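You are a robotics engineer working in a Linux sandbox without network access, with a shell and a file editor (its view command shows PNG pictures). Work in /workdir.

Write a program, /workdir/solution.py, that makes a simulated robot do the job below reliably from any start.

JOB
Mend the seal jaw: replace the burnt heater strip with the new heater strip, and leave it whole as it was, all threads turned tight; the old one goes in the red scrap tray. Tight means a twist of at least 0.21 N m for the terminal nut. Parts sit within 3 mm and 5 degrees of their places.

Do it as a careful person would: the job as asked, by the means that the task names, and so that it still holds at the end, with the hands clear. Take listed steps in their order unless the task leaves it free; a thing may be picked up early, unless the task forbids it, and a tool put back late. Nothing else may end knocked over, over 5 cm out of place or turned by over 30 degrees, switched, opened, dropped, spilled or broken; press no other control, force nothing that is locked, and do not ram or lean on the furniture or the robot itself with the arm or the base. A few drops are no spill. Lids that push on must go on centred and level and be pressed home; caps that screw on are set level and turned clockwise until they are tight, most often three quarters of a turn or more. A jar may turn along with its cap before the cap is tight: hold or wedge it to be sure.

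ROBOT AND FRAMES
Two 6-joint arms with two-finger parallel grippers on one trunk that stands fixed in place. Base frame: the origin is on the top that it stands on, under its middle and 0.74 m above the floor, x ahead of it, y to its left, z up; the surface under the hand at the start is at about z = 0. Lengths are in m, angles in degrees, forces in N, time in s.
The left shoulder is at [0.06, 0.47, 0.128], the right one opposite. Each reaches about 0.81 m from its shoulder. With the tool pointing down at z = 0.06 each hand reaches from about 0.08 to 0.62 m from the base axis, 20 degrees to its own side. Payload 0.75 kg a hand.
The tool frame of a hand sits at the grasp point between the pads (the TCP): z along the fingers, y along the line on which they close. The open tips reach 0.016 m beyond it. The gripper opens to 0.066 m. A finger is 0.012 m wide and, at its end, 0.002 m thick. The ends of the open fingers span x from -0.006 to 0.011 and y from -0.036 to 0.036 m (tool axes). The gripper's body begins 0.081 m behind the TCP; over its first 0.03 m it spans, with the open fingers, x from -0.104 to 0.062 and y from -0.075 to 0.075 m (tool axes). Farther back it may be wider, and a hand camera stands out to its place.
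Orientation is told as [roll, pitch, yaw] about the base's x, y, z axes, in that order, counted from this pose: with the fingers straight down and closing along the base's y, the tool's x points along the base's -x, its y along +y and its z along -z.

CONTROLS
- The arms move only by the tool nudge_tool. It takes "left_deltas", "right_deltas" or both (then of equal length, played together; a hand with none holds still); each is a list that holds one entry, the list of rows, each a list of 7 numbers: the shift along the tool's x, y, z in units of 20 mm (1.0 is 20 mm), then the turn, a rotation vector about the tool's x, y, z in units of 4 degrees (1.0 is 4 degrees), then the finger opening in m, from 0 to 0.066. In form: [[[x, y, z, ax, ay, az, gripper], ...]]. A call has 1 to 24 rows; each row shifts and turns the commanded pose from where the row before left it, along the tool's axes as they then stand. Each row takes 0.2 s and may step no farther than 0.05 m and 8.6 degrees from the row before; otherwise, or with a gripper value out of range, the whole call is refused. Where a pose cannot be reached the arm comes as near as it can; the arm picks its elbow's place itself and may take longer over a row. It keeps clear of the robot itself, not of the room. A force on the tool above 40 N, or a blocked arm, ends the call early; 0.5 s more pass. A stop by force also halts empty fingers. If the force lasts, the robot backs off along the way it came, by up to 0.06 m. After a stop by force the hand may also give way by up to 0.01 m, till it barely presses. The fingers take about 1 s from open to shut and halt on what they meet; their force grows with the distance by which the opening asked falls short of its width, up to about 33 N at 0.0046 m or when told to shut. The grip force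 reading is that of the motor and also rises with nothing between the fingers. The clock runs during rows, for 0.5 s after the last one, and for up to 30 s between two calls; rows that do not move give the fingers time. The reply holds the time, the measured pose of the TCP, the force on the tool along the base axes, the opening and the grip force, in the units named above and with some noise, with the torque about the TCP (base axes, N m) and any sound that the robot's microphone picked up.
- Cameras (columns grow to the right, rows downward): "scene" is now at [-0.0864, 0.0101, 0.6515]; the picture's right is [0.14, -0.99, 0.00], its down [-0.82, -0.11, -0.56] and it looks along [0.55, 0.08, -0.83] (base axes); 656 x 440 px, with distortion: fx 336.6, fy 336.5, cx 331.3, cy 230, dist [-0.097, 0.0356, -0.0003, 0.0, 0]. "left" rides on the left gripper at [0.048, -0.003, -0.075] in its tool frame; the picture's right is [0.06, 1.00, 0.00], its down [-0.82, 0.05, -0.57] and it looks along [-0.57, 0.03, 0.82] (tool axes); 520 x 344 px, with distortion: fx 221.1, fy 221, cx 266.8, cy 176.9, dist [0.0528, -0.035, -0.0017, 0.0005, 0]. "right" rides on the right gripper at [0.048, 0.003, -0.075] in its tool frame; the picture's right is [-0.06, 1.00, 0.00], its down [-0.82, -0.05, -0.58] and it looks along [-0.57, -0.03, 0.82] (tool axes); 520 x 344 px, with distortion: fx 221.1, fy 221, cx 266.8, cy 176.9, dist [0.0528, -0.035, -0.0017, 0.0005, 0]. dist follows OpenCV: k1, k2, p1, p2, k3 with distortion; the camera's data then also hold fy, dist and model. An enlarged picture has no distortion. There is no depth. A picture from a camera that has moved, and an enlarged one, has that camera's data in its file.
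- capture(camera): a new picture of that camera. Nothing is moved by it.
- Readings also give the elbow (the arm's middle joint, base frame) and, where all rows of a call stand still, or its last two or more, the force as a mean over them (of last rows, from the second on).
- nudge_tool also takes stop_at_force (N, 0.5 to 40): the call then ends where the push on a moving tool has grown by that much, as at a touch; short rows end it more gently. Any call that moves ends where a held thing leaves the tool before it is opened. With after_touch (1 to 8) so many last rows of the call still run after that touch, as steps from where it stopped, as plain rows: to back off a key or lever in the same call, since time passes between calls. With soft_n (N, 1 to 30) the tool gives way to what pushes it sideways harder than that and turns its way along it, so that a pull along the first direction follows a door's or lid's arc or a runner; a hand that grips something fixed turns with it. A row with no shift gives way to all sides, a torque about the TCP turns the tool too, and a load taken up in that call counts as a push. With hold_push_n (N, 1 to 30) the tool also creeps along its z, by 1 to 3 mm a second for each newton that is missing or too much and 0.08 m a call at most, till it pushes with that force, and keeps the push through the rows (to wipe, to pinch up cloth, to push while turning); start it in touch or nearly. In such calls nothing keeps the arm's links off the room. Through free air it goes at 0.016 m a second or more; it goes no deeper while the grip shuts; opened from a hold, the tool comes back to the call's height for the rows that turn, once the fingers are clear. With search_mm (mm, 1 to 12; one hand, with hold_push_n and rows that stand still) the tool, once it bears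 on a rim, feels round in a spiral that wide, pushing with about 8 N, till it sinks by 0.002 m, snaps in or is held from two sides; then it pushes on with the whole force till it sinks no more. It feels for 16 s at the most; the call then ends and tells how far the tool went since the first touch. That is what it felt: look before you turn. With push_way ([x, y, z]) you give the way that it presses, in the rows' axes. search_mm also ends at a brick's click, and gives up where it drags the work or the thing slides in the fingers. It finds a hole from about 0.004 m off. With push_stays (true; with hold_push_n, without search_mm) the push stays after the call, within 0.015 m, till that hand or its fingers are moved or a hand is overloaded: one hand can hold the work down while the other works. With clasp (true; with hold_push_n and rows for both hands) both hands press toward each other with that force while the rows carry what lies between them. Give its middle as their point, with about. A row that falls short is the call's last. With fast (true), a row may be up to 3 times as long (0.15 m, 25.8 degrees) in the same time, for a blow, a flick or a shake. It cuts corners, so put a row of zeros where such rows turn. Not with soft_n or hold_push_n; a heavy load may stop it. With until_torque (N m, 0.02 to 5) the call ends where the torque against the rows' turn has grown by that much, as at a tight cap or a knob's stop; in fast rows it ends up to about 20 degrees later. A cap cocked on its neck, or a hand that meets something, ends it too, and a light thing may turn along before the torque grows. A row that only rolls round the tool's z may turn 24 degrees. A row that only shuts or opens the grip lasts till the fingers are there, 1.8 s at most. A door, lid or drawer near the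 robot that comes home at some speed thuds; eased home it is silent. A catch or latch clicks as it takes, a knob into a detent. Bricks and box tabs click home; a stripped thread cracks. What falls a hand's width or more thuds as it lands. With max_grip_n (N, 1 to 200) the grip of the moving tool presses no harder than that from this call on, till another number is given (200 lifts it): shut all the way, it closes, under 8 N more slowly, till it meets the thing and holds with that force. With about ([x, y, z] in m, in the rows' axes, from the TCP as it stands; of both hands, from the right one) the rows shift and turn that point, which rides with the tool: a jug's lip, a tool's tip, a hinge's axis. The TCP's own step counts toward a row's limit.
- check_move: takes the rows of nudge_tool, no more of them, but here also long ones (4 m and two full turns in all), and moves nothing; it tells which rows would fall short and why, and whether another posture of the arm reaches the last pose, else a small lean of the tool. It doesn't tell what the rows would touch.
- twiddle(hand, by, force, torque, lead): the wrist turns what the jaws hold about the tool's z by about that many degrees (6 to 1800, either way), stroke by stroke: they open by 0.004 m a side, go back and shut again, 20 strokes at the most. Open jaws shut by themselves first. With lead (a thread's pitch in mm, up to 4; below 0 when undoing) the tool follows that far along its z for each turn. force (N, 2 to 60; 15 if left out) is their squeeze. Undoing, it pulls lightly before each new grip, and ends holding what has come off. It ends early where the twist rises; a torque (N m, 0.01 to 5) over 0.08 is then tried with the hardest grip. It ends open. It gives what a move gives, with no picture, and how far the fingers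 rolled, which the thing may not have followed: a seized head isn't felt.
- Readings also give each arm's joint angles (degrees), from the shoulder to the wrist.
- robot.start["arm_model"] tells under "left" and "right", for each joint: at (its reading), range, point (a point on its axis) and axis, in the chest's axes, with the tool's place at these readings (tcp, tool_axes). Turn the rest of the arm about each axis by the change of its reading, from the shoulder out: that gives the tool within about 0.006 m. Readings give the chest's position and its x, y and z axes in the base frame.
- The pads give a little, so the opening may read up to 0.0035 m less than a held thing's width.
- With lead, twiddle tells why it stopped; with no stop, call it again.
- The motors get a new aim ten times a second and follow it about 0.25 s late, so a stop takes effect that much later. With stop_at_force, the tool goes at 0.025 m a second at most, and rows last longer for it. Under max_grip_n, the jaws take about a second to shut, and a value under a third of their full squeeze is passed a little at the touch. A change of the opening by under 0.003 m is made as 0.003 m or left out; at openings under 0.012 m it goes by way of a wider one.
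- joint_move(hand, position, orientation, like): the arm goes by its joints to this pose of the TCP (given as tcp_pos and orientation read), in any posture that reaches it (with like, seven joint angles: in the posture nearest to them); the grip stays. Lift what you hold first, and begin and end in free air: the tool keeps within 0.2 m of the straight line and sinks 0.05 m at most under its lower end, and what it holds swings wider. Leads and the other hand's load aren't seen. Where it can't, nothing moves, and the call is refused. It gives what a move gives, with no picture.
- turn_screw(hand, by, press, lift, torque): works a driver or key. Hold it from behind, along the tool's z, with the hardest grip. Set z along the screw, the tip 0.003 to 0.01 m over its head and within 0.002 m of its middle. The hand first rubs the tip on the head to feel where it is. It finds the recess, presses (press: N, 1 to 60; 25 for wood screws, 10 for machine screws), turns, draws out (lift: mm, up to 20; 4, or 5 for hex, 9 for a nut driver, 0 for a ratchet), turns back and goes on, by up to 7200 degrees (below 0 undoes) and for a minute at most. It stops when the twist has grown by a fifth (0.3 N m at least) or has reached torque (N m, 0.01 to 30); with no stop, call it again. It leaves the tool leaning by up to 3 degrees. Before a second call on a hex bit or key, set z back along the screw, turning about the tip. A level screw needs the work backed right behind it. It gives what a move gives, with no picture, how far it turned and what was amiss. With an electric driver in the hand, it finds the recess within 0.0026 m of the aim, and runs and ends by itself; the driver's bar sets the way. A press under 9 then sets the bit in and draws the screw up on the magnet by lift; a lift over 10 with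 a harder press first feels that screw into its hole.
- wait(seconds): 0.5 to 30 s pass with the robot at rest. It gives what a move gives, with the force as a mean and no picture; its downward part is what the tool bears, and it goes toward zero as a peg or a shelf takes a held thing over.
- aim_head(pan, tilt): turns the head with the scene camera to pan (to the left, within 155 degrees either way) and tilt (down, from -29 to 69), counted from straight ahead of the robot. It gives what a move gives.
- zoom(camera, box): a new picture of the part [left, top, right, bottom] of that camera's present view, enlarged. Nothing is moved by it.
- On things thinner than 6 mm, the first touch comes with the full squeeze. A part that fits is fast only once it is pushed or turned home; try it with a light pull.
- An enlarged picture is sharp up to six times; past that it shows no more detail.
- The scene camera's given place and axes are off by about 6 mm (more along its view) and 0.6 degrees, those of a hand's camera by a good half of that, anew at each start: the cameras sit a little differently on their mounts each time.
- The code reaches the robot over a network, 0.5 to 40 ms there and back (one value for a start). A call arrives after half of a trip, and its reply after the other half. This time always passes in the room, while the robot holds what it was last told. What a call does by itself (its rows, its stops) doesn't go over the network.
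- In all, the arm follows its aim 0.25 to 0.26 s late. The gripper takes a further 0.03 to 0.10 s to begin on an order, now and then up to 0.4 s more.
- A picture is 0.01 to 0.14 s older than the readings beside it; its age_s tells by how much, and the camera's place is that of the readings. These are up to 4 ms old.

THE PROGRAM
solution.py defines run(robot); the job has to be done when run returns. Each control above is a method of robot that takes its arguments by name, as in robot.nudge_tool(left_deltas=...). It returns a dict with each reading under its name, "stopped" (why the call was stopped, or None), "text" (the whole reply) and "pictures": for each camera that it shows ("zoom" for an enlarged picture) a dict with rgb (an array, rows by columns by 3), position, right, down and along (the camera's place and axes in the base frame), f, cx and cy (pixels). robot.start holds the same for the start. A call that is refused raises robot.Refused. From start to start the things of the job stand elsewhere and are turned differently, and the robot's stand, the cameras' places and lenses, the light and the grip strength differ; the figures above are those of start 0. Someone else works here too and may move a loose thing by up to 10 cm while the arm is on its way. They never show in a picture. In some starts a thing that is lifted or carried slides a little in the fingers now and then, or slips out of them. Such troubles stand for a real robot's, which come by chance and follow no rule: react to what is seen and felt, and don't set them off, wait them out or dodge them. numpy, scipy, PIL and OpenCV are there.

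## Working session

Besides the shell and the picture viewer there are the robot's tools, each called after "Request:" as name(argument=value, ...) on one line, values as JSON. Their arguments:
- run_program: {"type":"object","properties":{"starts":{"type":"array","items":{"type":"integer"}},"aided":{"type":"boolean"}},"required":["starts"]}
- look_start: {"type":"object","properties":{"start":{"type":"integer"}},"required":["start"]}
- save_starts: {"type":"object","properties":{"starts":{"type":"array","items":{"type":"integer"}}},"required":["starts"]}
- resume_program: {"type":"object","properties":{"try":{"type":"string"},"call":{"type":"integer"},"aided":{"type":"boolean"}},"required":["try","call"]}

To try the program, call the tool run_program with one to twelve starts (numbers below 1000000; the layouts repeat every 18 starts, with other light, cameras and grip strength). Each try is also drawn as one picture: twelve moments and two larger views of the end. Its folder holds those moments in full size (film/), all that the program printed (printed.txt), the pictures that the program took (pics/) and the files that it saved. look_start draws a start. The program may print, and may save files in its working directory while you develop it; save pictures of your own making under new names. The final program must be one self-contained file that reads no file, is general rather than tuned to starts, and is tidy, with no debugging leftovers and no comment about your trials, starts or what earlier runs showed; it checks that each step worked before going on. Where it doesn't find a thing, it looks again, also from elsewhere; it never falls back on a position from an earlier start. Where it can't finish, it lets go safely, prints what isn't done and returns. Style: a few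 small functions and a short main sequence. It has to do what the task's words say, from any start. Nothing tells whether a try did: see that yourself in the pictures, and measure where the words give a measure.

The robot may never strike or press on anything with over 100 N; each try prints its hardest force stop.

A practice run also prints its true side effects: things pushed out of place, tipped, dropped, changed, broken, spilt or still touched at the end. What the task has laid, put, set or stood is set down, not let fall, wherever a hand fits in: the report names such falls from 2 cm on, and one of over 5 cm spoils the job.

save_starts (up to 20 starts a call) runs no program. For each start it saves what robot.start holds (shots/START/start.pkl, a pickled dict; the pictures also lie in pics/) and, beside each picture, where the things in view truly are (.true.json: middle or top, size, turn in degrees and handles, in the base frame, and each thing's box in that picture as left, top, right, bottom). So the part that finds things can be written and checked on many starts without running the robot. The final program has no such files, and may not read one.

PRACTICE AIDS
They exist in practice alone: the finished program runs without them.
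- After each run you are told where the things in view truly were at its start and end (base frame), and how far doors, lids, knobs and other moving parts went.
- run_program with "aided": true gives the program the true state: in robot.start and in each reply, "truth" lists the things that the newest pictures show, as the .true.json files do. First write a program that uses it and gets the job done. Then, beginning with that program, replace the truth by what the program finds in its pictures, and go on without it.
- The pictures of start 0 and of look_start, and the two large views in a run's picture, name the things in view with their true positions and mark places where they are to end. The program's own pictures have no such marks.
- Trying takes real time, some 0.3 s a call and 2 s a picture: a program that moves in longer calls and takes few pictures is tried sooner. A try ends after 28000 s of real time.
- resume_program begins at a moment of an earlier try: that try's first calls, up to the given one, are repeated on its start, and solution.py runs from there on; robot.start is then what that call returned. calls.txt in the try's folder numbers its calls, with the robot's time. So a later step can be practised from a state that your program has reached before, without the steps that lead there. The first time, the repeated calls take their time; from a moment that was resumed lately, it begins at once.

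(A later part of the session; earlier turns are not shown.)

```bash
cd /workdir; cat dev/arm.py dev/main.py dev/devlog.py
```

```text
# ---------------------------------------------------------------- an arm with its camera

DOWN = pose(turn=(0, 180, 0))
JOINTS, WRIST = [0, 1, 3, 4, 5, 6], (0, 0, -200)
DOUBT = spread(0.8, 0.7, 0.7, 2, 2, 3, 0.5, 0.5, 9, 9, 3, 1.2, 1.2, 0.6)


def rolled(T, by):
    """Hand poses from T on that turn the last joint, counterclockwise as seen from above, and pause."""
    n = int(abs(by) / 23.9) + 1
    return [T @ pose(turn=(0, 0, -by * min(k / n, 1))) for k in range(n + 2)]


class Trouble(Exception):
    """A step did not work."""


class Arm:
    """Moves in spite of joint friction, and learns from sightings how far its readings are off."""

    def __init__(self, robot, side):
        self.robot, self.side, self.sign = robot, side, 1 if side == "left" else -1
        model, chest = robot.start["arm_model"][side], np.array(robot.start["chest position"])
        self.rest, self.range = np.array(model["at"])[JOINTS], np.array(model["range"])[JOINTS]
        self.axes = unit(np.array(model["axis"])[JOINTS])
        self.points = (np.array(model["point"])[JOINTS] + chest) * 1000
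        self.zero = pose((np.array(model["tcp"]) + chest) * 1000)
        self.zero[:3, :3] = Rotation.from_matrix(np.array(model["tool_axes"]).T).as_matrix()
        self.lag = np.array([[-0.12, -2.0, -0.8, 0.0, -0.1, -0.18], [0.12, -0.4, 0.0, 0.28, 0.25, 0.18]])
        self.error, self.doubt, self.offset, self.lessons = np.zeros(14), DOUBT, np.zeros(3), {}
        self.note(robot.start)
        self.sent, self.grip = self.read, 66.0
        self.load, self.held = None, None
        self.lens = View(robot.start["pictures"][side])
        self.mount = self.told_mount = inv(self.read) @ self.lens.told

    def chain(self, q):
        """The tool's pose at these joint angles, its Jacobian, and the weight on shoulder and elbow."""
        T, axes, points = np.eye(4), [], []
        for axis, point, angle in zip(self.axes, self.points, q - self.rest):
            axes.append(T[:3, :3] @ axis)
            points.append(carry(T, point))
            T = T @ pose(point, axis * angle) @ pose(-point)
        T = T @ self.zero
        J = np.c_[np.cross(axes, T[:3, 3] - points) * np.pi / 180, axes].T
        return T, J, J[2, 1:3] / 8

    def true(self, q):
        """The tool's true pose at these readings, and how it depends on the errors.

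        The errors are six joint offsets, two sags, a shift of the arm's foot and one of its tool.
        """
        load = self.chain(q)[2]
        T, J, _ = self.chain(q + self.error[:6] + np.r_[0, self.error[6:8] * load, 0, 0, 0])
        T = pose(self.error[8:11]) @ T @ pose(self.error[11:])
        return T, np.c_[J, J[:, 1:3] * load, np.eye(6, 3), np.eye(6, 3) @ T[:3, :3]]

    def solve(self, goal, q, model):
        """The joint angles near q at which the model gives this pose; None if there are none."""
        for _ in range(25):
            T, J = model(q)[:2]
            step = np.linalg.lstsq(J[:, :6], gap(T, goal), rcond=1e-6)[0]
            q = q + step * min(1, 15 / (abs(step).max() + 1e-9))
            if abs(step).max() < 0.005:
                return q
        return None

    def room(self, wrist):
        """The margin with which the wrist can be at these points: not stretched, folded or at the mast."""
        shoulder, out = self.points[1], wrist - self.offset - self.points[1]
        span = norm(out[..., :2], axis=-1) + 1e-6
        past = np.clip(-(out[..., :2] @ shoulder[:2]) / span ** 2, 0, 1)
        mast = norm(shoulder[:2] + out[..., :2] * past[..., None], axis=-1)
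        return np.min([594 - norm(out, axis=-1), span - 140, mast - 172], axis=0)

    @property
    def tool(self):
        return self.true(self.q)[0]

    def note(self, reply):
        self.reply, self.opening = reply, reply[self.side + "_opening"] * 1000
        turn = Rotation.from_euler("xyz", reply[self.side + "_orientation"], degrees=True)
        self.read = pose(np.array(reply[self.side + "_tcp_pos"]) * 1000, turn.as_rotvec(degrees=True)) @ DOWN
        q = np.array(reply[self.side + "_joint angles"])[JOINTS]
        exact = self.solve(self.read, q, self.chain)
        self.q = q if exact is None else exact

    def send(self, aims, **options):
        """Commands poses and finger openings, one a row; tells whether all rows ran."""
        for k in range(0, len(aims), 24):
            rows = []
            for aim in aims[k:k + 24]:
                aim, self.grip = (self.sent, aim) if np.isscalar(aim) else (aim, self.grip)
                step, self.sent = inv(self.sent) @ aim, aim
                rows.append(np.r_[step[:3, 3] / 20, turn_of(step) / 4, self.grip / 1000].round(7).tolist())
            self.note(self.robot.nudge_tool(**{self.side + "_deltas": [rows]}, **options))
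            stopped = self.reply["stopped"] or "out of reach" in self.reply["text"]
            if stopped:
                DEBUG_STOP(self)
                self.regain()
            if self.load and self.grip == 0 and self.opening < self.load.width - 5:
                part, self.load = self.load, None
                raise Trouble(f"the {part.name} is not in the fingers")
            if stopped:
                return False
        return True

    def aim(self, q, way=0.0):
        """The pose to command so that the joints, moving that way (-1 to 1 each), come to rest at q."""
        lag = self.lag * [1, 0.3 + 0.7 * abs(self.chain(q)[2][0]), 1, 1, 1, 1]
        return self.chain(q + lag.mean(0) + way * (lag[1] - lag[0]) / 2)[0]

    def regain(self):
        """After a move that the robot ended by itself, makes the commanded pose a known one again."""
        self.sent = self.aim(self.q)
        angles = Rotation.from_matrix((self.sent @ DOWN)[:3, :3]).as_euler("xyz", degrees=True)
        try:
            self.note(self.robot.joint_move(hand=self.side, position=(self.sent[:3, 3] / 1000).tolist(),
                                            orientation=angles.tolist(), like=self.reply[self.side + "_joint angles"]))
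        except self.robot.Refused:
            note("regain refused")
            self.sent = self.read

    def line(self, start, goal, step, ease):
        """Poses along a straight line, turning the way that keeps the last joint in its range."""
        shift = goal[:3, 3] - start[:3, 3]
        yaw = np.diff([(yaw_of(T) + 60 * self.sign + 180) % 360 for T in (start, goal)])[0]
        lean = gap(pose(turn=(0, 0, yaw)) @ start, goal)[3:]
        n = int(max(norm(shift) / step, (abs(yaw) + norm(lean)) / 6.5)) + 1
        parts = list(np.arange(1, n) / n) + [1 - 0.3 / n] * ease + [1]
        self.drift(norm(shift) / 100 + abs(yaw) / 90)
        return [shifted(shifted(start, np.r_[shift, 0, 0, yaw] * k), np.r_[0, 0, 0, lean] * k) for k in parts]

    def move(self, *goals, step=30, free=True, push=0):
        """Goes straight through true poses, each joint told to lead by its friction; returns what is missing."""
        q, aims = self.q, []
        bend = np.r_[0, -0.105 * push * self.chain(q)[2], 0, 0, 0]
        for start, goal in zip((self.tool,) + goals, goals):
            first = q
            for via in self.line(start, goal, step, goal is goals[-1]):
                before, q = q, self.solve(via, q, self.true)
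                if q is None:
                    raise Trouble("a place is out of reach")
                way = np.tanh((q - before) / (norm(q - before) + 1e-9) * norm(q - first) / 0.06)
                aims.append(self.aim(q + bend, way))
        if not self.send(aims + aims[-1:] + [self.aim(q + bend)]):
            raise Trouble(f"the {self.side} arm was stopped on its way")
        if free:
            short = 0.25 * np.clip(q - self.q, -0.6, 0.6) * (abs(way) > 0.8)
            self.lag = self.lag + short * np.where([way < 0, way > 0], 1, 0.4)
        return gap(self.tool, goals[-1])

    def drift(self, amount):
        """The errors are less well known after the posture has changed."""
        self.doubt = self.doubt + spread(*[0.2] * 6, *[0] * 5, 0.3, 0.3, 0.1) * amount

    def settle(self, goal, within=0.7):
        for _ in range(4):
            miss = gap(self.tool, goal)
            if norm(miss[:2]) < within and abs(miss[2]) < 1.5 * within and norm(miss[3:]) < within:
                break
            self.move(goal)

    def picture(self, box=None):
        reply = self.robot.zoom(camera=self.side, box=box) if box else self.robot.capture(camera=self.side)
        view = View(next(iter(reply["pictures"].values())))
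        q = self.solve(view.told @ inv(self.told_mount), self.q, self.chain)
        self.q = self.q if q is None else q
        return view

    def pictures(self, *points):
        """The hand camera's whole view, and enlarged ones round those of the points that it shows."""
        views, size = [self.picture()], np.array(self.lens.rgb.shape[1::-1])
        for point in carry(inv(self.tool @ self.mount), points):
            if self.lens.shows(point, 12):
                half = np.clip(45 * self.lens.f[0] / norm(point), 45, 110) * np.array([1.2, 0.8])
                middle = np.clip(self.lens.pixels(point), half, size - half)
                views.append(self.picture(np.r_[middle - half, middle + half].astype(int).tolist()))
        return views

    def calibrate(self):
        """Finds where the camera sits on the hand from where it sees the fingertips."""
        views = [self.picture(), self.picture([150, 90, 380, 242])]
        hand = inv(self.mount)
        x, share, _ = fit(views, [(fingers(self.opening, "finger"), hand)], [], hand, spread(3, 3, 3, 0.3, 0.3, 0.3))
        note("calibrate", self.side, x, share)
        if share > 0.7:
            self.mount = inv(hand @ pose(x[:3], x[3:]))
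        return share > 0.7

    def match(self, views, sought, others, pivot, doubt):
        """Fits things, given in the base frame, to pictures of the hand's camera."""
        to_camera = inv(self.tool @ self.mount)
        others = others + [(fingers(self.opening), self.tool)]
        seen = [[(shape, to_camera @ T) for shape, T in group] for group in (sought, others)]
        x, share, left = fit(views, *seen, to_camera @ pivot, doubt)
        DEBUG(self, "fit", views, seen, to_camera @ pivot, x, share, left)
        return x, share, left

    def sight(self, views, sought, others, near, loose=np.zeros((6, 6))):
        """Corrects the arm's errors by a look at things whose own place has the doubt loose.

        Returns the motion that corrects their place, or None if they are not seen there.
        """
        tool, H = self.true(self.q)
        H = np.block([[np.eye(3), np.cross(near - tool[:3, 3], np.eye(3)).T * -np.pi / 180],
                      [np.zeros((3, 3)), np.eye(3)]]) @ -H
        doubt = H @ self.doubt @ H.T + loose + spread(0.2, 0.2, 0.3, 0.3, 0.3, 0.1)
        x, share, left = self.match(views, sought, others, pose(near), doubt)
        if share < SEEN:
            return None
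        gain, own = self.doubt @ H.T @ inv(doubt), loose @ inv(doubt) @ x
        self.error = self.error + gain @ x
        self.doubt = self.doubt - gain @ (doubt - left) @ gain.T
        self.offset = carry(self.tool, WRIST) - carry(self.read, WRIST)
        return pose(near + own[:3], own[3:]) @ pose(-near)



def run(robot):
    robot = SPY.setup(robot)
    bench = Bench(robot)
    to_do = steps(bench)
    while to_do and persist(bench, *to_do[0][1:]):
        to_do.pop(0)
    persist(bench, clear_hands)
    print("Not done: " + "; ".join(step[0] for step in to_do) if to_do else "The seal jaw is mended.")
    DEBUG_END()
import pickle, time, os
LOG=[]; COST={}; PRINT=False
def DEBUG(arm,tag,views,seen,pivot,x,share,left):
    M=pivot@pose(x[:3],x[3:])@inv(pivot)
    names='+'.join(NAMES.get(id(s),'?') for s,T in seen[0])[:24]
    k=SPY.calls
    note(f'  [{k}] t={SPY.time} {names} share {share:.2f} x',x,'sd',np.sqrt(np.diag(left)))
    LOG.append(dict(tag=tag,call=k,side=arm and arm.side,views=[dict(v.__dict__,rgb=v.rgb.astype(np.uint8),tones=None) for v in views],
        seen=[[(NAMES.get(id(s),'?'),T) for s,T in g] for g in seen],M=M,pivot=pivot,x=x,share=share,left=left,
        q=arm and arm.q,mount=arm and arm.mount,tool=arm and arm.tool,opening=arm and arm.opening))
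    sheet([overlay(v,[(s,M@T) for s,T in seen[0]],seen[1],1,f'{k} {names} {share:.2f}') for v in views],f'fit{k:04d}_{len(LOG)%10}.jpg',len(views))
def note(*a):
    with open('notes.txt','a') as f: print(*a,file=f)
def DEBUG_STOP(arm): note('!!',SPY.calls,said(arm.reply))
MOVES=[]
def DEBUG_MOVE(arm,q0,before,q,cmd,free): MOVES.append(dict(call=SPY.calls,side=arm.side,q0=q0,before=before,goal=q,cmd=cmd,got=arm.q,free=free,load=arm.load and arm.load.name))
def dump(**kw):
    pickle.dump(dict(log=LOG,moves=MOVES,**kw),open('log.pkl','wb'))
    print('cost',{k:(v[0],round(v[1]),round(v[2])) for k,v in COST.items()},'real',round(time.time()-SPY.t0))
def truth(*names):
    return [(t['name'],t['centre'],t['yaw'],t['tilt']) for t in SPY.truth or [] if any(n in t['name'] for n in names) and 'centre' in t]
def said(r): return [l for l in r['text'].split('\n') if not l.startswith(('left_','right_','chest','head'))]
NAMES={id(v):k for k,v in globals().items() if k.isupper() and isinstance(v,list) and v and isinstance(v[0],Solid)}
class Spy:
    def setup(self,robot):
        self.robot=robot; self.start=robot.start; self.Refused=robot.Refused; self.calls=0; self.time=robot.start.get('time',0); self.truth=robot.start.get('truth'); self.t0=time.time()
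        return self
    def __getattr__(self,name):
        f=getattr(self.__dict__['robot'],name)
        def g(**kw):
            t=time.time(); r=f(**kw); self.calls+=1
            c=COST.setdefault(name,[0,0,0]); c[0]+=1; c[1]+=time.time()-t; c[2]+=r.get('time',self.time)-self.time
            self.time=r.get('time',self.time); self.truth=r.get('truth') or self.truth
            return r
        return g
SPY=Spy()
def checkpoint(bench,label):
    """Saves the program's state so that a later run can go on from this call."""
    st=dict(calls=SPY.calls,label=label,arms=[{k:v for k,v in a.__dict__.items() if k not in('robot','lens','reply','load')} for a in bench.arms], loads=[a.load and a.load.name for a in bench.arms],
            lens=[a.lens.__dict__ for a in bench.arms],
            things={n:{k:v for k,v in t.__dict__.items() if k in('place','seated','undone','fast')} for n,t in ((t.name,t) for t in bench.things)},clutter=bench.clutter)
    pickle.dump(st,open(f'state{SPY.calls}.pkl','wb')); note('==',SPY.calls,f't={SPY.time}',label,truth(label.split()[-1])); print('==',SPY.calls,f't={SPY.time}',label) if PRINT else 0
def restore(path):
    st=pickle.load(open(path,'rb')); SPY.calls=st['calls']; arms=[]
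    for d,l in zip(st['arms'],st['lens']):
        a=Arm.__new__(Arm); a.__dict__.update(d); a.robot=SPY; a.reply=SPY.start; a.lens=View.__new__(View); a.lens.__dict__.update(l); arms.append(a)
    bench=Bench.__new__(Bench); A=globals()['Arm']; it=iter(arms); globals()['Arm']=lambda r,s: next(it); bench.__init__(SPY); globals()['Arm']=A
    bench.T=T={t.name:t for t in bench.things}; bench.clutter=st['clutter']
    for n,d in st['things'].items(): T[n].__dict__.update(d)
    for a,n in zip(arms,st.get('loads',[None,None])): a.load=n and T[n]
    return bench
def DEBUG_END(): dump()
```

```bash
cd /workdir; for s in 2 9; do echo "=== $s"; cat runs/020_start$s/printed.txt | cut -c1-200 | head -30; cut -c1-200 runs/020_start$s/notes.txt | head -90; done
```

```text
=== 2
Mishap: the left nut does not come off.
Mishap: the left nut does not come off.
Mishap: the left nut does not come off.
Mishap: the left nut does not come off.
Mishap: the left nut does not come off.
Not done: take off the left nut; take off the left bush; take off the right nut; take off the right bush; bring the new strip within reach; take off the frame; take off the cover; put the burnt strip 
cost {'joint_move': (2, 2, 2), 'nudge_tool': (232, 766, 642), 'capture': (17, 20, 0), 'zoom': (23, 27, 0), 'aim_head': (5, 5, 5)} real 854
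calibrate left [-0.75  0.86  1.44  0.34  0.09 -0.17] 0.8671098493644006
calibrate right [-3.1  -4.22 -1.77 -0.03  0.05 -0.05] 0.9583577422397486
== 10 t=10.3 prepare  []
  [13] t=11.7 BASE+BURNT+COVER+FRAME+B share 0.65 x [ 1.07 -2.05 -0.08 -0.12 -0.87  0.14] sd [0.22 0.27 0.3  0.3  0.23 0.18]
spot jaw (array([289.07,  51.95,   0.  ]), np.float64(0.14163573784201308))
  [14] t=11.7 TRAY share 0.59 x [-1.36  0.02 -0.    0.01 -0.    0.32] sd [0.39 0.37 0.3  0.4  0.48 0.28]
spot scrap tray (array([396.64, 332.02,   0.  ]), np.float64(0.31825301389840105))
  [15] t=11.7 STRIP share 0.90 x [-2.33 -1.94 -0.02 -0.01  0.01  1.49] sd [0.11 0.46 0.3  0.48 0.49 0.12]
spot new strip (array([156.83, -72.01,   0.  ]), np.float64(51.48687327486671))
== 15 t=11.7 survey  []
fetch left nut left [ -0.  -0. -90.]
  [18] t=29.4 BASE+BURNT+COVER+FRAME+B share 0.86 x [ 3.93 -3.29  0.98 -1.95  2.88  0.72] sd [0.05 0.06 0.17 0.07 0.05 0.06]
  [21] t=31.8 BASE+BURNT+COVER+FRAME+B share 0.89 x [ 0.59  0.35  0.72  0.1  -0.15 -0.08] sd [0.05 0.06 0.14 0.07 0.05 0.04]
stroke -164 27.8 [ 0.69 -2.56 18.72] -0.06
stroke -328 28.8 [ 1.   -2.25 19.22] 0.01
stroke -492 27.8 [ 1.02 -2.25 20.04] -0.04
stroke -657 28.8 [ 1.34 -1.33 20.54] 0.0
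stroke -820 27.8 [ 0.91 -2.74 20.91] -0.05
stroke -985 28.5 [ 0.63 -2.84 21.42] 0.01
stroke -1149 27.8 [ 0.93 -3.35 22.22] -0.06
stroke -1313 28.5 [ 0.96 -2.24 22.64] 0.0
stroke -1477 28.2 [ 0.95 -2.95 23.23] -0.01
stroke -1642 27.8 [ 0.88 -2.02 23.92] -0.04
stroke -1806 29.1 [ 1.08 -2.03 24.43] -0.01
stroke -1971 27.8 [ 0.78 -2.42 24.82] -0.04
stroke -2135 28.8 [ 1.1  -2.32 25.63] -0.06
stroke -2299 28.2 [ 0.99 -2.1  25.81] 0.01
stroke -2464 28.5 [ 1.02 -0.99 26.02] -0.05
stroke -2628 28.5 [ 0.92 -2.2  27.12] -0.06
stroke -2793 27.8 [ 1.04 -1.39 27.12] -0.05
stroke -2957 28.8 [ 0.71 -2.89 27.79] -0.01
stroke -3122 28.2 [ 0.94 -1.79 28.52] -0.02
TROUBLE 62 the left nut does not come off
  [67] t=148.8 TRAY share 0.58 x [-0.31  0.1  -0.    0.14 -0.02 -0.2 ] sd [0.39 0.38 0.3  0.41 0.48 0.28]
spot scrap tray (array([396.64, 332.02,   0.  ]), np.float64(0.31825301389840105))
  [68] t=148.8 STRIP share 0.91 x [ 0.03 -0.   -0.02 -0.02  0.01  0.02] sd [0.11 0.45 0.3  0.48 0.49 0.12]
spot new strip (array([156.83, -72.01,   0.  ]), np.float64(51.48687327486671))
fetch left nut left [ -0.  -0. -90.]
  [71] t=153.5 BASE+BURNT+COVER+FRAME+B share 0.76 x [ 0.11  0.06 -0.1   0.02 -0.15  0.01] sd [0.07 0.06 0.21 0.11 0.07 0.05]
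  [74] t=155.8 BASE+BURNT+COVER+FRAME+B share 0.76 x [-0.27 -0.13 -0.04  0.03 -0.02 -0.02] sd [0.09 0.06 0.19 0.09 0.08 0.05]
stroke -3286 28.2 [ 0.49 -2.76 19.57] 0.0
stroke -3450 28.5 [ 0.78 -2.24 19.96] 0.0
stroke -3614 27.8 [ 0.7  -2.05 20.57] 0.0
stroke -3779 28.8 [ 0.81 -2.03 21.26] 0.01
stroke -3944 27.8 [ 1.13 -1.63 21.87] 0.01
stroke -4108 28.5 [ 0.93 -1.73 22.07] 0.01
stroke -4272 28.5 [ 1.12 -1.62 22.26] 0.05
stroke -4437 27.8 [ 0.54 -2.32 23.66] -0.05
stroke -4601 29.1 [ 1.15 -1.5  23.86] -0.04
stroke -4766 27.8 [ 1.34 -1.09 23.94] 0.04
stroke -4930 28.5 [ 0.44 -2.81 24.64] -0.07
stroke -5094 28.2 [ 0.66 -2.73 24.77] 0.0
stroke -5259 28.2 [ 0.66 -2.11 25.16] -0.01
stroke -5423 28.8 [ 0.66 -2.42 25.75] 0.05
stroke -5588 27.8 [ 0.78 -2.3  26.75] -0.06
stroke -5752 29.1 [ 0.97 -1.89 26.64] -0.04
stroke -5917 27.8 [ 0.98 -2.41 27.35] 0.03
stroke -6081 28.5 [ 0.58 -2.41 27.75] 0.02
stroke -6246 28.2 [ 0.89 -2.51 28.56] 0.01
TROUBLE 115 the left nut does not come off
  [120] t=273.2 TRAY share 0.58 x [-0.31  0.11 -0.01  0.14 -0.   -0.2 ] sd [0.39 0.37 0.3  0.4  0.48 0.28]
spot scrap tray (array([396.64, 332.02,   0.  ]), np.float64(0.31825301389840105))
  [121] t=273.2 STRIP share 0.83 x [ 0.03  0.07 -0.02 -0.01  0.01  0.02] sd [0.11 0.47 0.3  0.48 0.49 0.12]
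spot new strip (array([156.83, -72.01,   0.  ]), np.float64(51.48687327486671))
fetch left nut left [ -0.  -0. -90.]
  [124] t=277.9 BASE+BURNT+COVER+FRAME+B share 0.78 x [ 0.27  0.14  0.12  0.02 -0.01  0.  ] sd [0.06 0.06 0.21 0.11 0.06 0.05]
  [127] t=280.1 BASE+BURNT+COVER+FRAME+B share 0.78 x [-0.27 -0.16  0.03  0.   -0.2   0.  ] sd [0.13 0.06 0.19 0.1  0.11 0.05]
stroke -6410 27.8 [ 0.43 -3.14 19.33] 0.03
stroke -6575 28.8 [ 0.95 -2.01 19.82] 0.03
stroke -6739 27.8 [ 1.18 -1.41 20.55] 0.0
stroke -6904 28.2 [ 0.38 -2.02 20.64] 0.03
stroke -7068 28.8 [ 1.11 -1.69 22.24] 0.0
stroke -7233 27.8 [ 1.11 -1.19 22.44] 0.01
stroke -7397 29.1 [ 0.92 -1.5  23.05] -0.01
stroke -7562 27.8 [ 1.1  -1.29 23.14] -0.01
stroke -7726 28.5 [ 0.59 -2.19 23.31] 0.01
stroke -7890 28.2 [ 0.81 -2.29 23.92] 0.01
stroke -8055 28.2 [ 0.84 -1.9  24.95] 0.04
stroke -8220 28.8 [ 0.73 -1.79 24.94] 0.03
stroke -8384 27.8 [ 0.92 -2.3  25.23] -0.02
stroke -8548 28.5 [ 0.54 -3.   25.93] 0.02
stroke -8712 28.2 [ 1.02 -2.29 25.82] 0.01
stroke -8877 27.8 [ 0.33 -3.2  26.72] 0.0
stroke -9041 28.8 [ 0.85 -2.48 27.22] 0.0
stroke -9205 27.8 [ 0.74 -2.48 27.62] -0.01
stroke -9370 28.8 [ 0.36 -2.48 28.32] -0.01
TROUBLE 170 the left nut does not come off
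  [175] t=398.8 TRAY share 0.58 x [-0.45  0.15 -0.01  0.18 -0.01 -0.28] sd [0.39 0.38 0.3  0.41 0.48 0.29]
spot scrap tray (array([396.64, 332.02,   0.  ]), np.float64(0.31825301389840105))
  [176] t=398.8 STRIP share 0.83 x [ 0.03  0.05 -0.02 -0.01  0.01  0.02] sd [0.11 0.46 0.3  0.48 0.49 0.12]
=== 9
Mishap: the left nut does not come off.
Mishap: the hand cannot turn round the left nut.
Mishap: the hand cannot turn round the left nut.
Mishap: the hand cannot turn round the left nut.
Mishap: the hand cannot turn round the left nut.
Not done: take off the left nut; take off the left bush; take off the right nut; take off the right bush; bring the new strip within reach; take off the frame; take off the cover; put the burnt strip 
cost {'joint_move': (14, 12, 11), 'nudge_tool': (120, 382, 347), 'capture': (17, 20, 0), 'zoom': (23, 29, 0), 'aim_head': (5, 6, 5)} real 479
calibrate left [-0.15  5.87 -2.14 -0.01 -0.    0.01] 0.9296802440868496
calibrate right [-1.77  1.47  0.75  0.15  0.22 -0.13] 1.0
== 10 t=10.0 prepare  []
  [13] t=11.3 BASE+BURNT+COVER+FRAME+B share 0.87 x [-0.43 -0.49 -0.06  0.24 -0.49  0.42] sd [0.22 0.23 0.29 0.25 0.18 0.16]
spot jaw (array([309.57, -92.49,   0.  ]), np.float64(0.419208032584092))
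  [14] t=11.3 TRAY share 0.98 x [-4.91 -3.24  0.06 -0.07 -1.12  0.29] sd [0.29 0.38 0.3  0.37 0.29 0.27]
spot scrap tray (array([421.09, 194.76,   0.  ]), np.float64(0.2926917597727057))
  [15] t=11.3 STRIP share 0.99 x [-0.64  0.72  0.01 -0.22  0.02  0.19] sd [0.13 0.23 0.3  0.26 0.48 0.11]
spot new strip (array([ 201.62, -150.5 ,    0.  ]), np.float64(25.185629116266888))
== 15 t=11.3 survey  []
fetch left nut left [ -0.  -0. -90.]
  [18] t=28.7 BASE+BURNT+COVER+FRAME+B share 0.89 x [-13.58 -12.75   1.26  -2.35   0.26  -1.79] sd [0.06 0.07 0.19 0.07 0.06 0.06]
  [21] t=31.1 BASE+BURNT+COVER+FRAME+B share 0.91 x [ 0.71 -1.27 -0.46 -0.29 -0.25  0.  ] sd [0.05 0.07 0.18 0.07 0.06 0.05]
stroke -164 27.8 [-0.82 -2.35 17.66] -0.03
stroke -328 28.5 [-1.02 -2.65 18.15] -0.03
stroke -493 27.8 [-0.61 -2.36 19.66] -0.02
stroke -658 28.5 [-0.72 -1.46 19.79] -0.03
stroke -822 27.8 [-1.47 -4.67 19.79] -0.05
stroke -986 27.8 [-1.77 -4.57 18.41] -0.05
stroke -1151 28.8 [-0.42 -2.17 20.67] -0.04
stroke -1315 27.8 [-1.09 -2.88 21.84] -0.08
stroke -1479 29.1 [-0.6  -2.48 22.54] -0.03
stroke -1643 27.8 [-0.6  -2.47 22.04] -0.03
stroke -1807 28.2 [-1.08 -3.38 21.62] -0.05
stroke -1972 27.8 [-0.97 -3.79 23.7 ] -0.02
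stroke -2136 28.5 [-0.79 -2.39 24.24] 0.01
stroke -2301 28.2 [-1.92  0.8  24.85] 0.01
stroke -2465 0.0 [-1.02  0.71 25.14] -0.01
stroke -2630 0.0 [-0.23  1.11 25.65] 0.0
stroke -2794 0.0 [-0.23  0.9  26.84] 0.05
stroke -2958 0.0 [-0.53  0.2  26.99] -0.03
stroke -3123 0.0 [-0.04  0.81 27.4 ] 0.03
TROUBLE 61 the left nut does not come off
  [66] t=146.0 TRAY share 0.96 x [-0.14 -0.22  0.08  0.05 -1.11  0.06] sd [0.28 0.38 0.3  0.37 0.29 0.27]
spot scrap tray (array([421.09, 194.76,   0.  ]), np.float64(0.2926917597727057))
  [67] t=146.0 STRIP share 0.99 x [-0.04  0.03  0.01 -0.22  0.01 -0.01] sd [0.13 0.22 0.3  0.25 0.48 0.11]
spot new strip (array([ 201.62, -150.5 ,    0.  ]), np.float64(25.185629116266888))
fetch left nut left [ -0.  -0. -90.]
  [70] t=150.6 BASE+BURNT+COVER+FRAME+B share 0.70 x [ 0.15  1.19  0.13  0.26 -0.14  0.04] sd [0.07 0.07 0.21 0.11 0.06 0.05]
  [73] t=152.8 BASE+BURNT+COVER+FRAME+B share 0.75 x [-0.64 -0.22 -0.08 -0.1   0.09 -0.02] sd [0.07 0.06 0.19 0.09 0.07 0.05]
stroke -3287 3.5 [-1.51 -5.96 17.62] -0.11
!! 80 ['time: 170.9', "left joints allow a turn about the tool's z of: [260.0, -80.0]", 'stopped in row 6 (left hand): the held thing left the tool; the commanded pose is now the measured one']
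stroke -3406 0.0 [-7.49 -2.11 17.21] -0.02
stroke -3570 5.4 [ 1.   -1.02 17.64] -0.17
stroke -3733 5.4 [ 1.5  -0.91 16.86] -0.21
!! 87 ['time: 188.5', "left joints allow a turn about the tool's z of: [110.0, -230.0]", 'stops so far: 1, the hardest at 40 N', 'stopped in row 3 (left hand): the force on the tool passed its limit a
stroke -3748 5.4 [-2.83 -6.99 17.54] -0.02
!! 89 ['time: 191.8', 'left hand out of reach, approached as far as the arm can: row 8 (row 8: joint 6 at its end (1 is at the shoulder); short by 0.001 m and 23.0 degrees)', "left joints allow a turn
TROUBLE 90 the hand cannot turn round the left nut
  [96] t=204.0 TRAY share 0.94 x [-0.15 -0.18  0.08  0.02 -1.09  0.05] sd [0.28 0.38 0.3  0.37 0.28 0.27]
spot scrap tray (array([421.09, 194.76,   0.  ]), np.float64(0.2926917597727057))
  [97] t=204.0 STRIP share 0.99 x [-0.04  0.01  0.01 -0.22  0.01 -0.01] sd [0.13 0.22 0.3  0.25 0.48 0.11]
spot new strip (array([ 201.62, -150.5 ,    0.  ]), np.float64(25.185629116266888))
fetch left nut left [ -0.  -0. -90.]
  [100] t=208.7 BASE+BURNT+COVER+FRAME+B share 0.75 x [-0.28 -0.05  0.09 -0.06  0.1   0.04] sd [0.07 0.07 0.21 0.11 0.07 0.05]
  [103] t=211.0 BASE+BURNT+COVER+FRAME+B share 0.74 x [ 0.75 -0.   -0.04 -0.04 -0.2  -0.03] sd [0.07 0.06 0.19 0.09 0.07 0.05]
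stroke -3912 1.9 [-2.3  -6.21 18.04] -0.12
stroke -4075 5.4 [-1.16 -2.89 18.42] -0.14
!! 111 ['time: 234.0', "left joints allow a turn about the tool's z of: [240.0, -110.0]", 'stops so far: 2, the hardest at 40 N', 'stopped in row 6 (left hand): the force on the tool passed its limit 
stroke -4170 0.0 [-6.13 -1.48 18.95] 0.01
stroke -4334 5.4 [ 3.37 -1.09 19.28] -0.18
!! 116 ['time: 246.2', "left joints allow a turn about the tool's z of: [100.0, -250.0]", 'stops so far: 3, the hardest at 40 N', 'stopped in row 3 (left hand): the force on the tool passed its limit 
stroke -4359 5.4 [-4.39 -5.62 16.94] -0.03
!! 118 ['time: 249.4', 'left hand out of reach, approached as far as the arm can: row 7 (row 7: joint 6 at its end (1 is at the shoulder); short by 0.002 m and 16.0 degrees)', "left joints allow a tur
TROUBLE 119 the hand cannot turn round the left nut
  [125] t=261.7 TRAY share 0.94 x [-0.02 -0.22  0.11  0.07 -1.35 -0.04] sd [0.28 0.36 0.3  0.36 0.27 0.27]
spot scrap tray (array([421.09, 194.76,   0.  ]), np.float64(0.2926917597727057))
  [126] t=261.7 STRIP share 0.99 x [-0.04  0.03  0.01 -0.2   0.01 -0.  ] sd [0.13 0.23 0.3  0.26 0.48 0.11]
spot new strip (array([ 201.62, -150.5 ,    0.  ]), np.float64(25.185629116266888))
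fetch left nut left [ -0.  -0. -90.]
  [129] t=266.4 BASE+BURNT+COVER+FRAME+B share 0.75 x [-0.44  0.06 -0.18  0.05  0.03 -0.02] sd [0.07 0.07 0.21 0.11 0.06 0.05]
  [132] t=269.3 BASE+BURNT+COVER+FRAME+B share 0.74 x [-0.13 -0.08  0.51 -0.05 -0.01  0.02] sd [0.07 0.06 0.19 0.09 0.07 0.05]
stroke -4523 4.8 [-1.12 -4.89 18.06] -0.1
stroke -4687 3.8 [-1.51 -5.6  18.15] -0.08
!! 144 ['time: 297.9', "left joints allow a turn about the tool's z of: [250.0, -90.0]", 'stops so far: 3, the hardest at 40 N', 'stopped in row 5 (left hand): the held thing left the tool; the comman
stroke -4793 0.0 [-6.69 -1.44 17.33] -0.01
!! 147 ['time: 303.9', "left joints allow a turn about the tool's z of: [110.0, -240.0]", 'stops so far: 4, the hardest at 40 N', 'stopped in row 3 (left hand): the force on the tool passed its limit 
stroke -4816 5.4 [-3.42 -6.67 16.3 ] -0.03
!! 149 ['time: 307.0', 'left hand out of reach, approached as far as the arm can: row 7 (row 7: joint 6 at its end (1 is at the shoulder); short by 0.001 m and 7.0 degrees)', "left joints allow a turn
TROUBLE 150 the hand cannot turn round the left nut
  [156] t=319.3 TRAY share 0.94 x [-0.13 -0.18  0.09  0.04 -1.12  0.04] sd [0.28 0.38 0.3  0.36 0.29 0.27]
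spot scrap tray (array([421.09, 194.76,   0.  ]), np.float64(0.2926917597727057))
  [157] t=319.3 STRIP share 0.99 x [-0.04  0.03  0.01 -0.21  0.02 -0.01] sd [0.13 0.23 0.3  0.25 0.48 0.11]
spot new strip (array([ 201.62, -150.5 ,    0.  ]), np.float64(25.185629116266888))
fetch left nut left [ -0.  -0. -90.]
  [160] t=323.8 BASE+BURNT+COVER+FRAME+B share 0.76 x [ 0.04 -0.02 -0.55  0.05  0.   -0.02] sd [0.07 0.07 0.21 0.12 0.07 0.05]
  [163] t=326.1 BASE+BURNT+COVER+FRAME+B share 0.76 x [-0.05  0.21  0.06 -0.02  0.03  0.02] sd [0.07 0.06 0.18 0.08 0.07 0.05]
stroke -4980 4.5 [-1.27 -5.45 19.26] -0.08
!! 170 ['time: 343.5', "left joints allow a turn about the tool's z of: [240.0, -100.0]", 'stops so far: 4, the hardest at 40 N', 'stopped in row 5 (left hand): the held thing left the tool; the comma
stroke -5077 0.0 [-5.88 -0.78 18.83] 0.01
```

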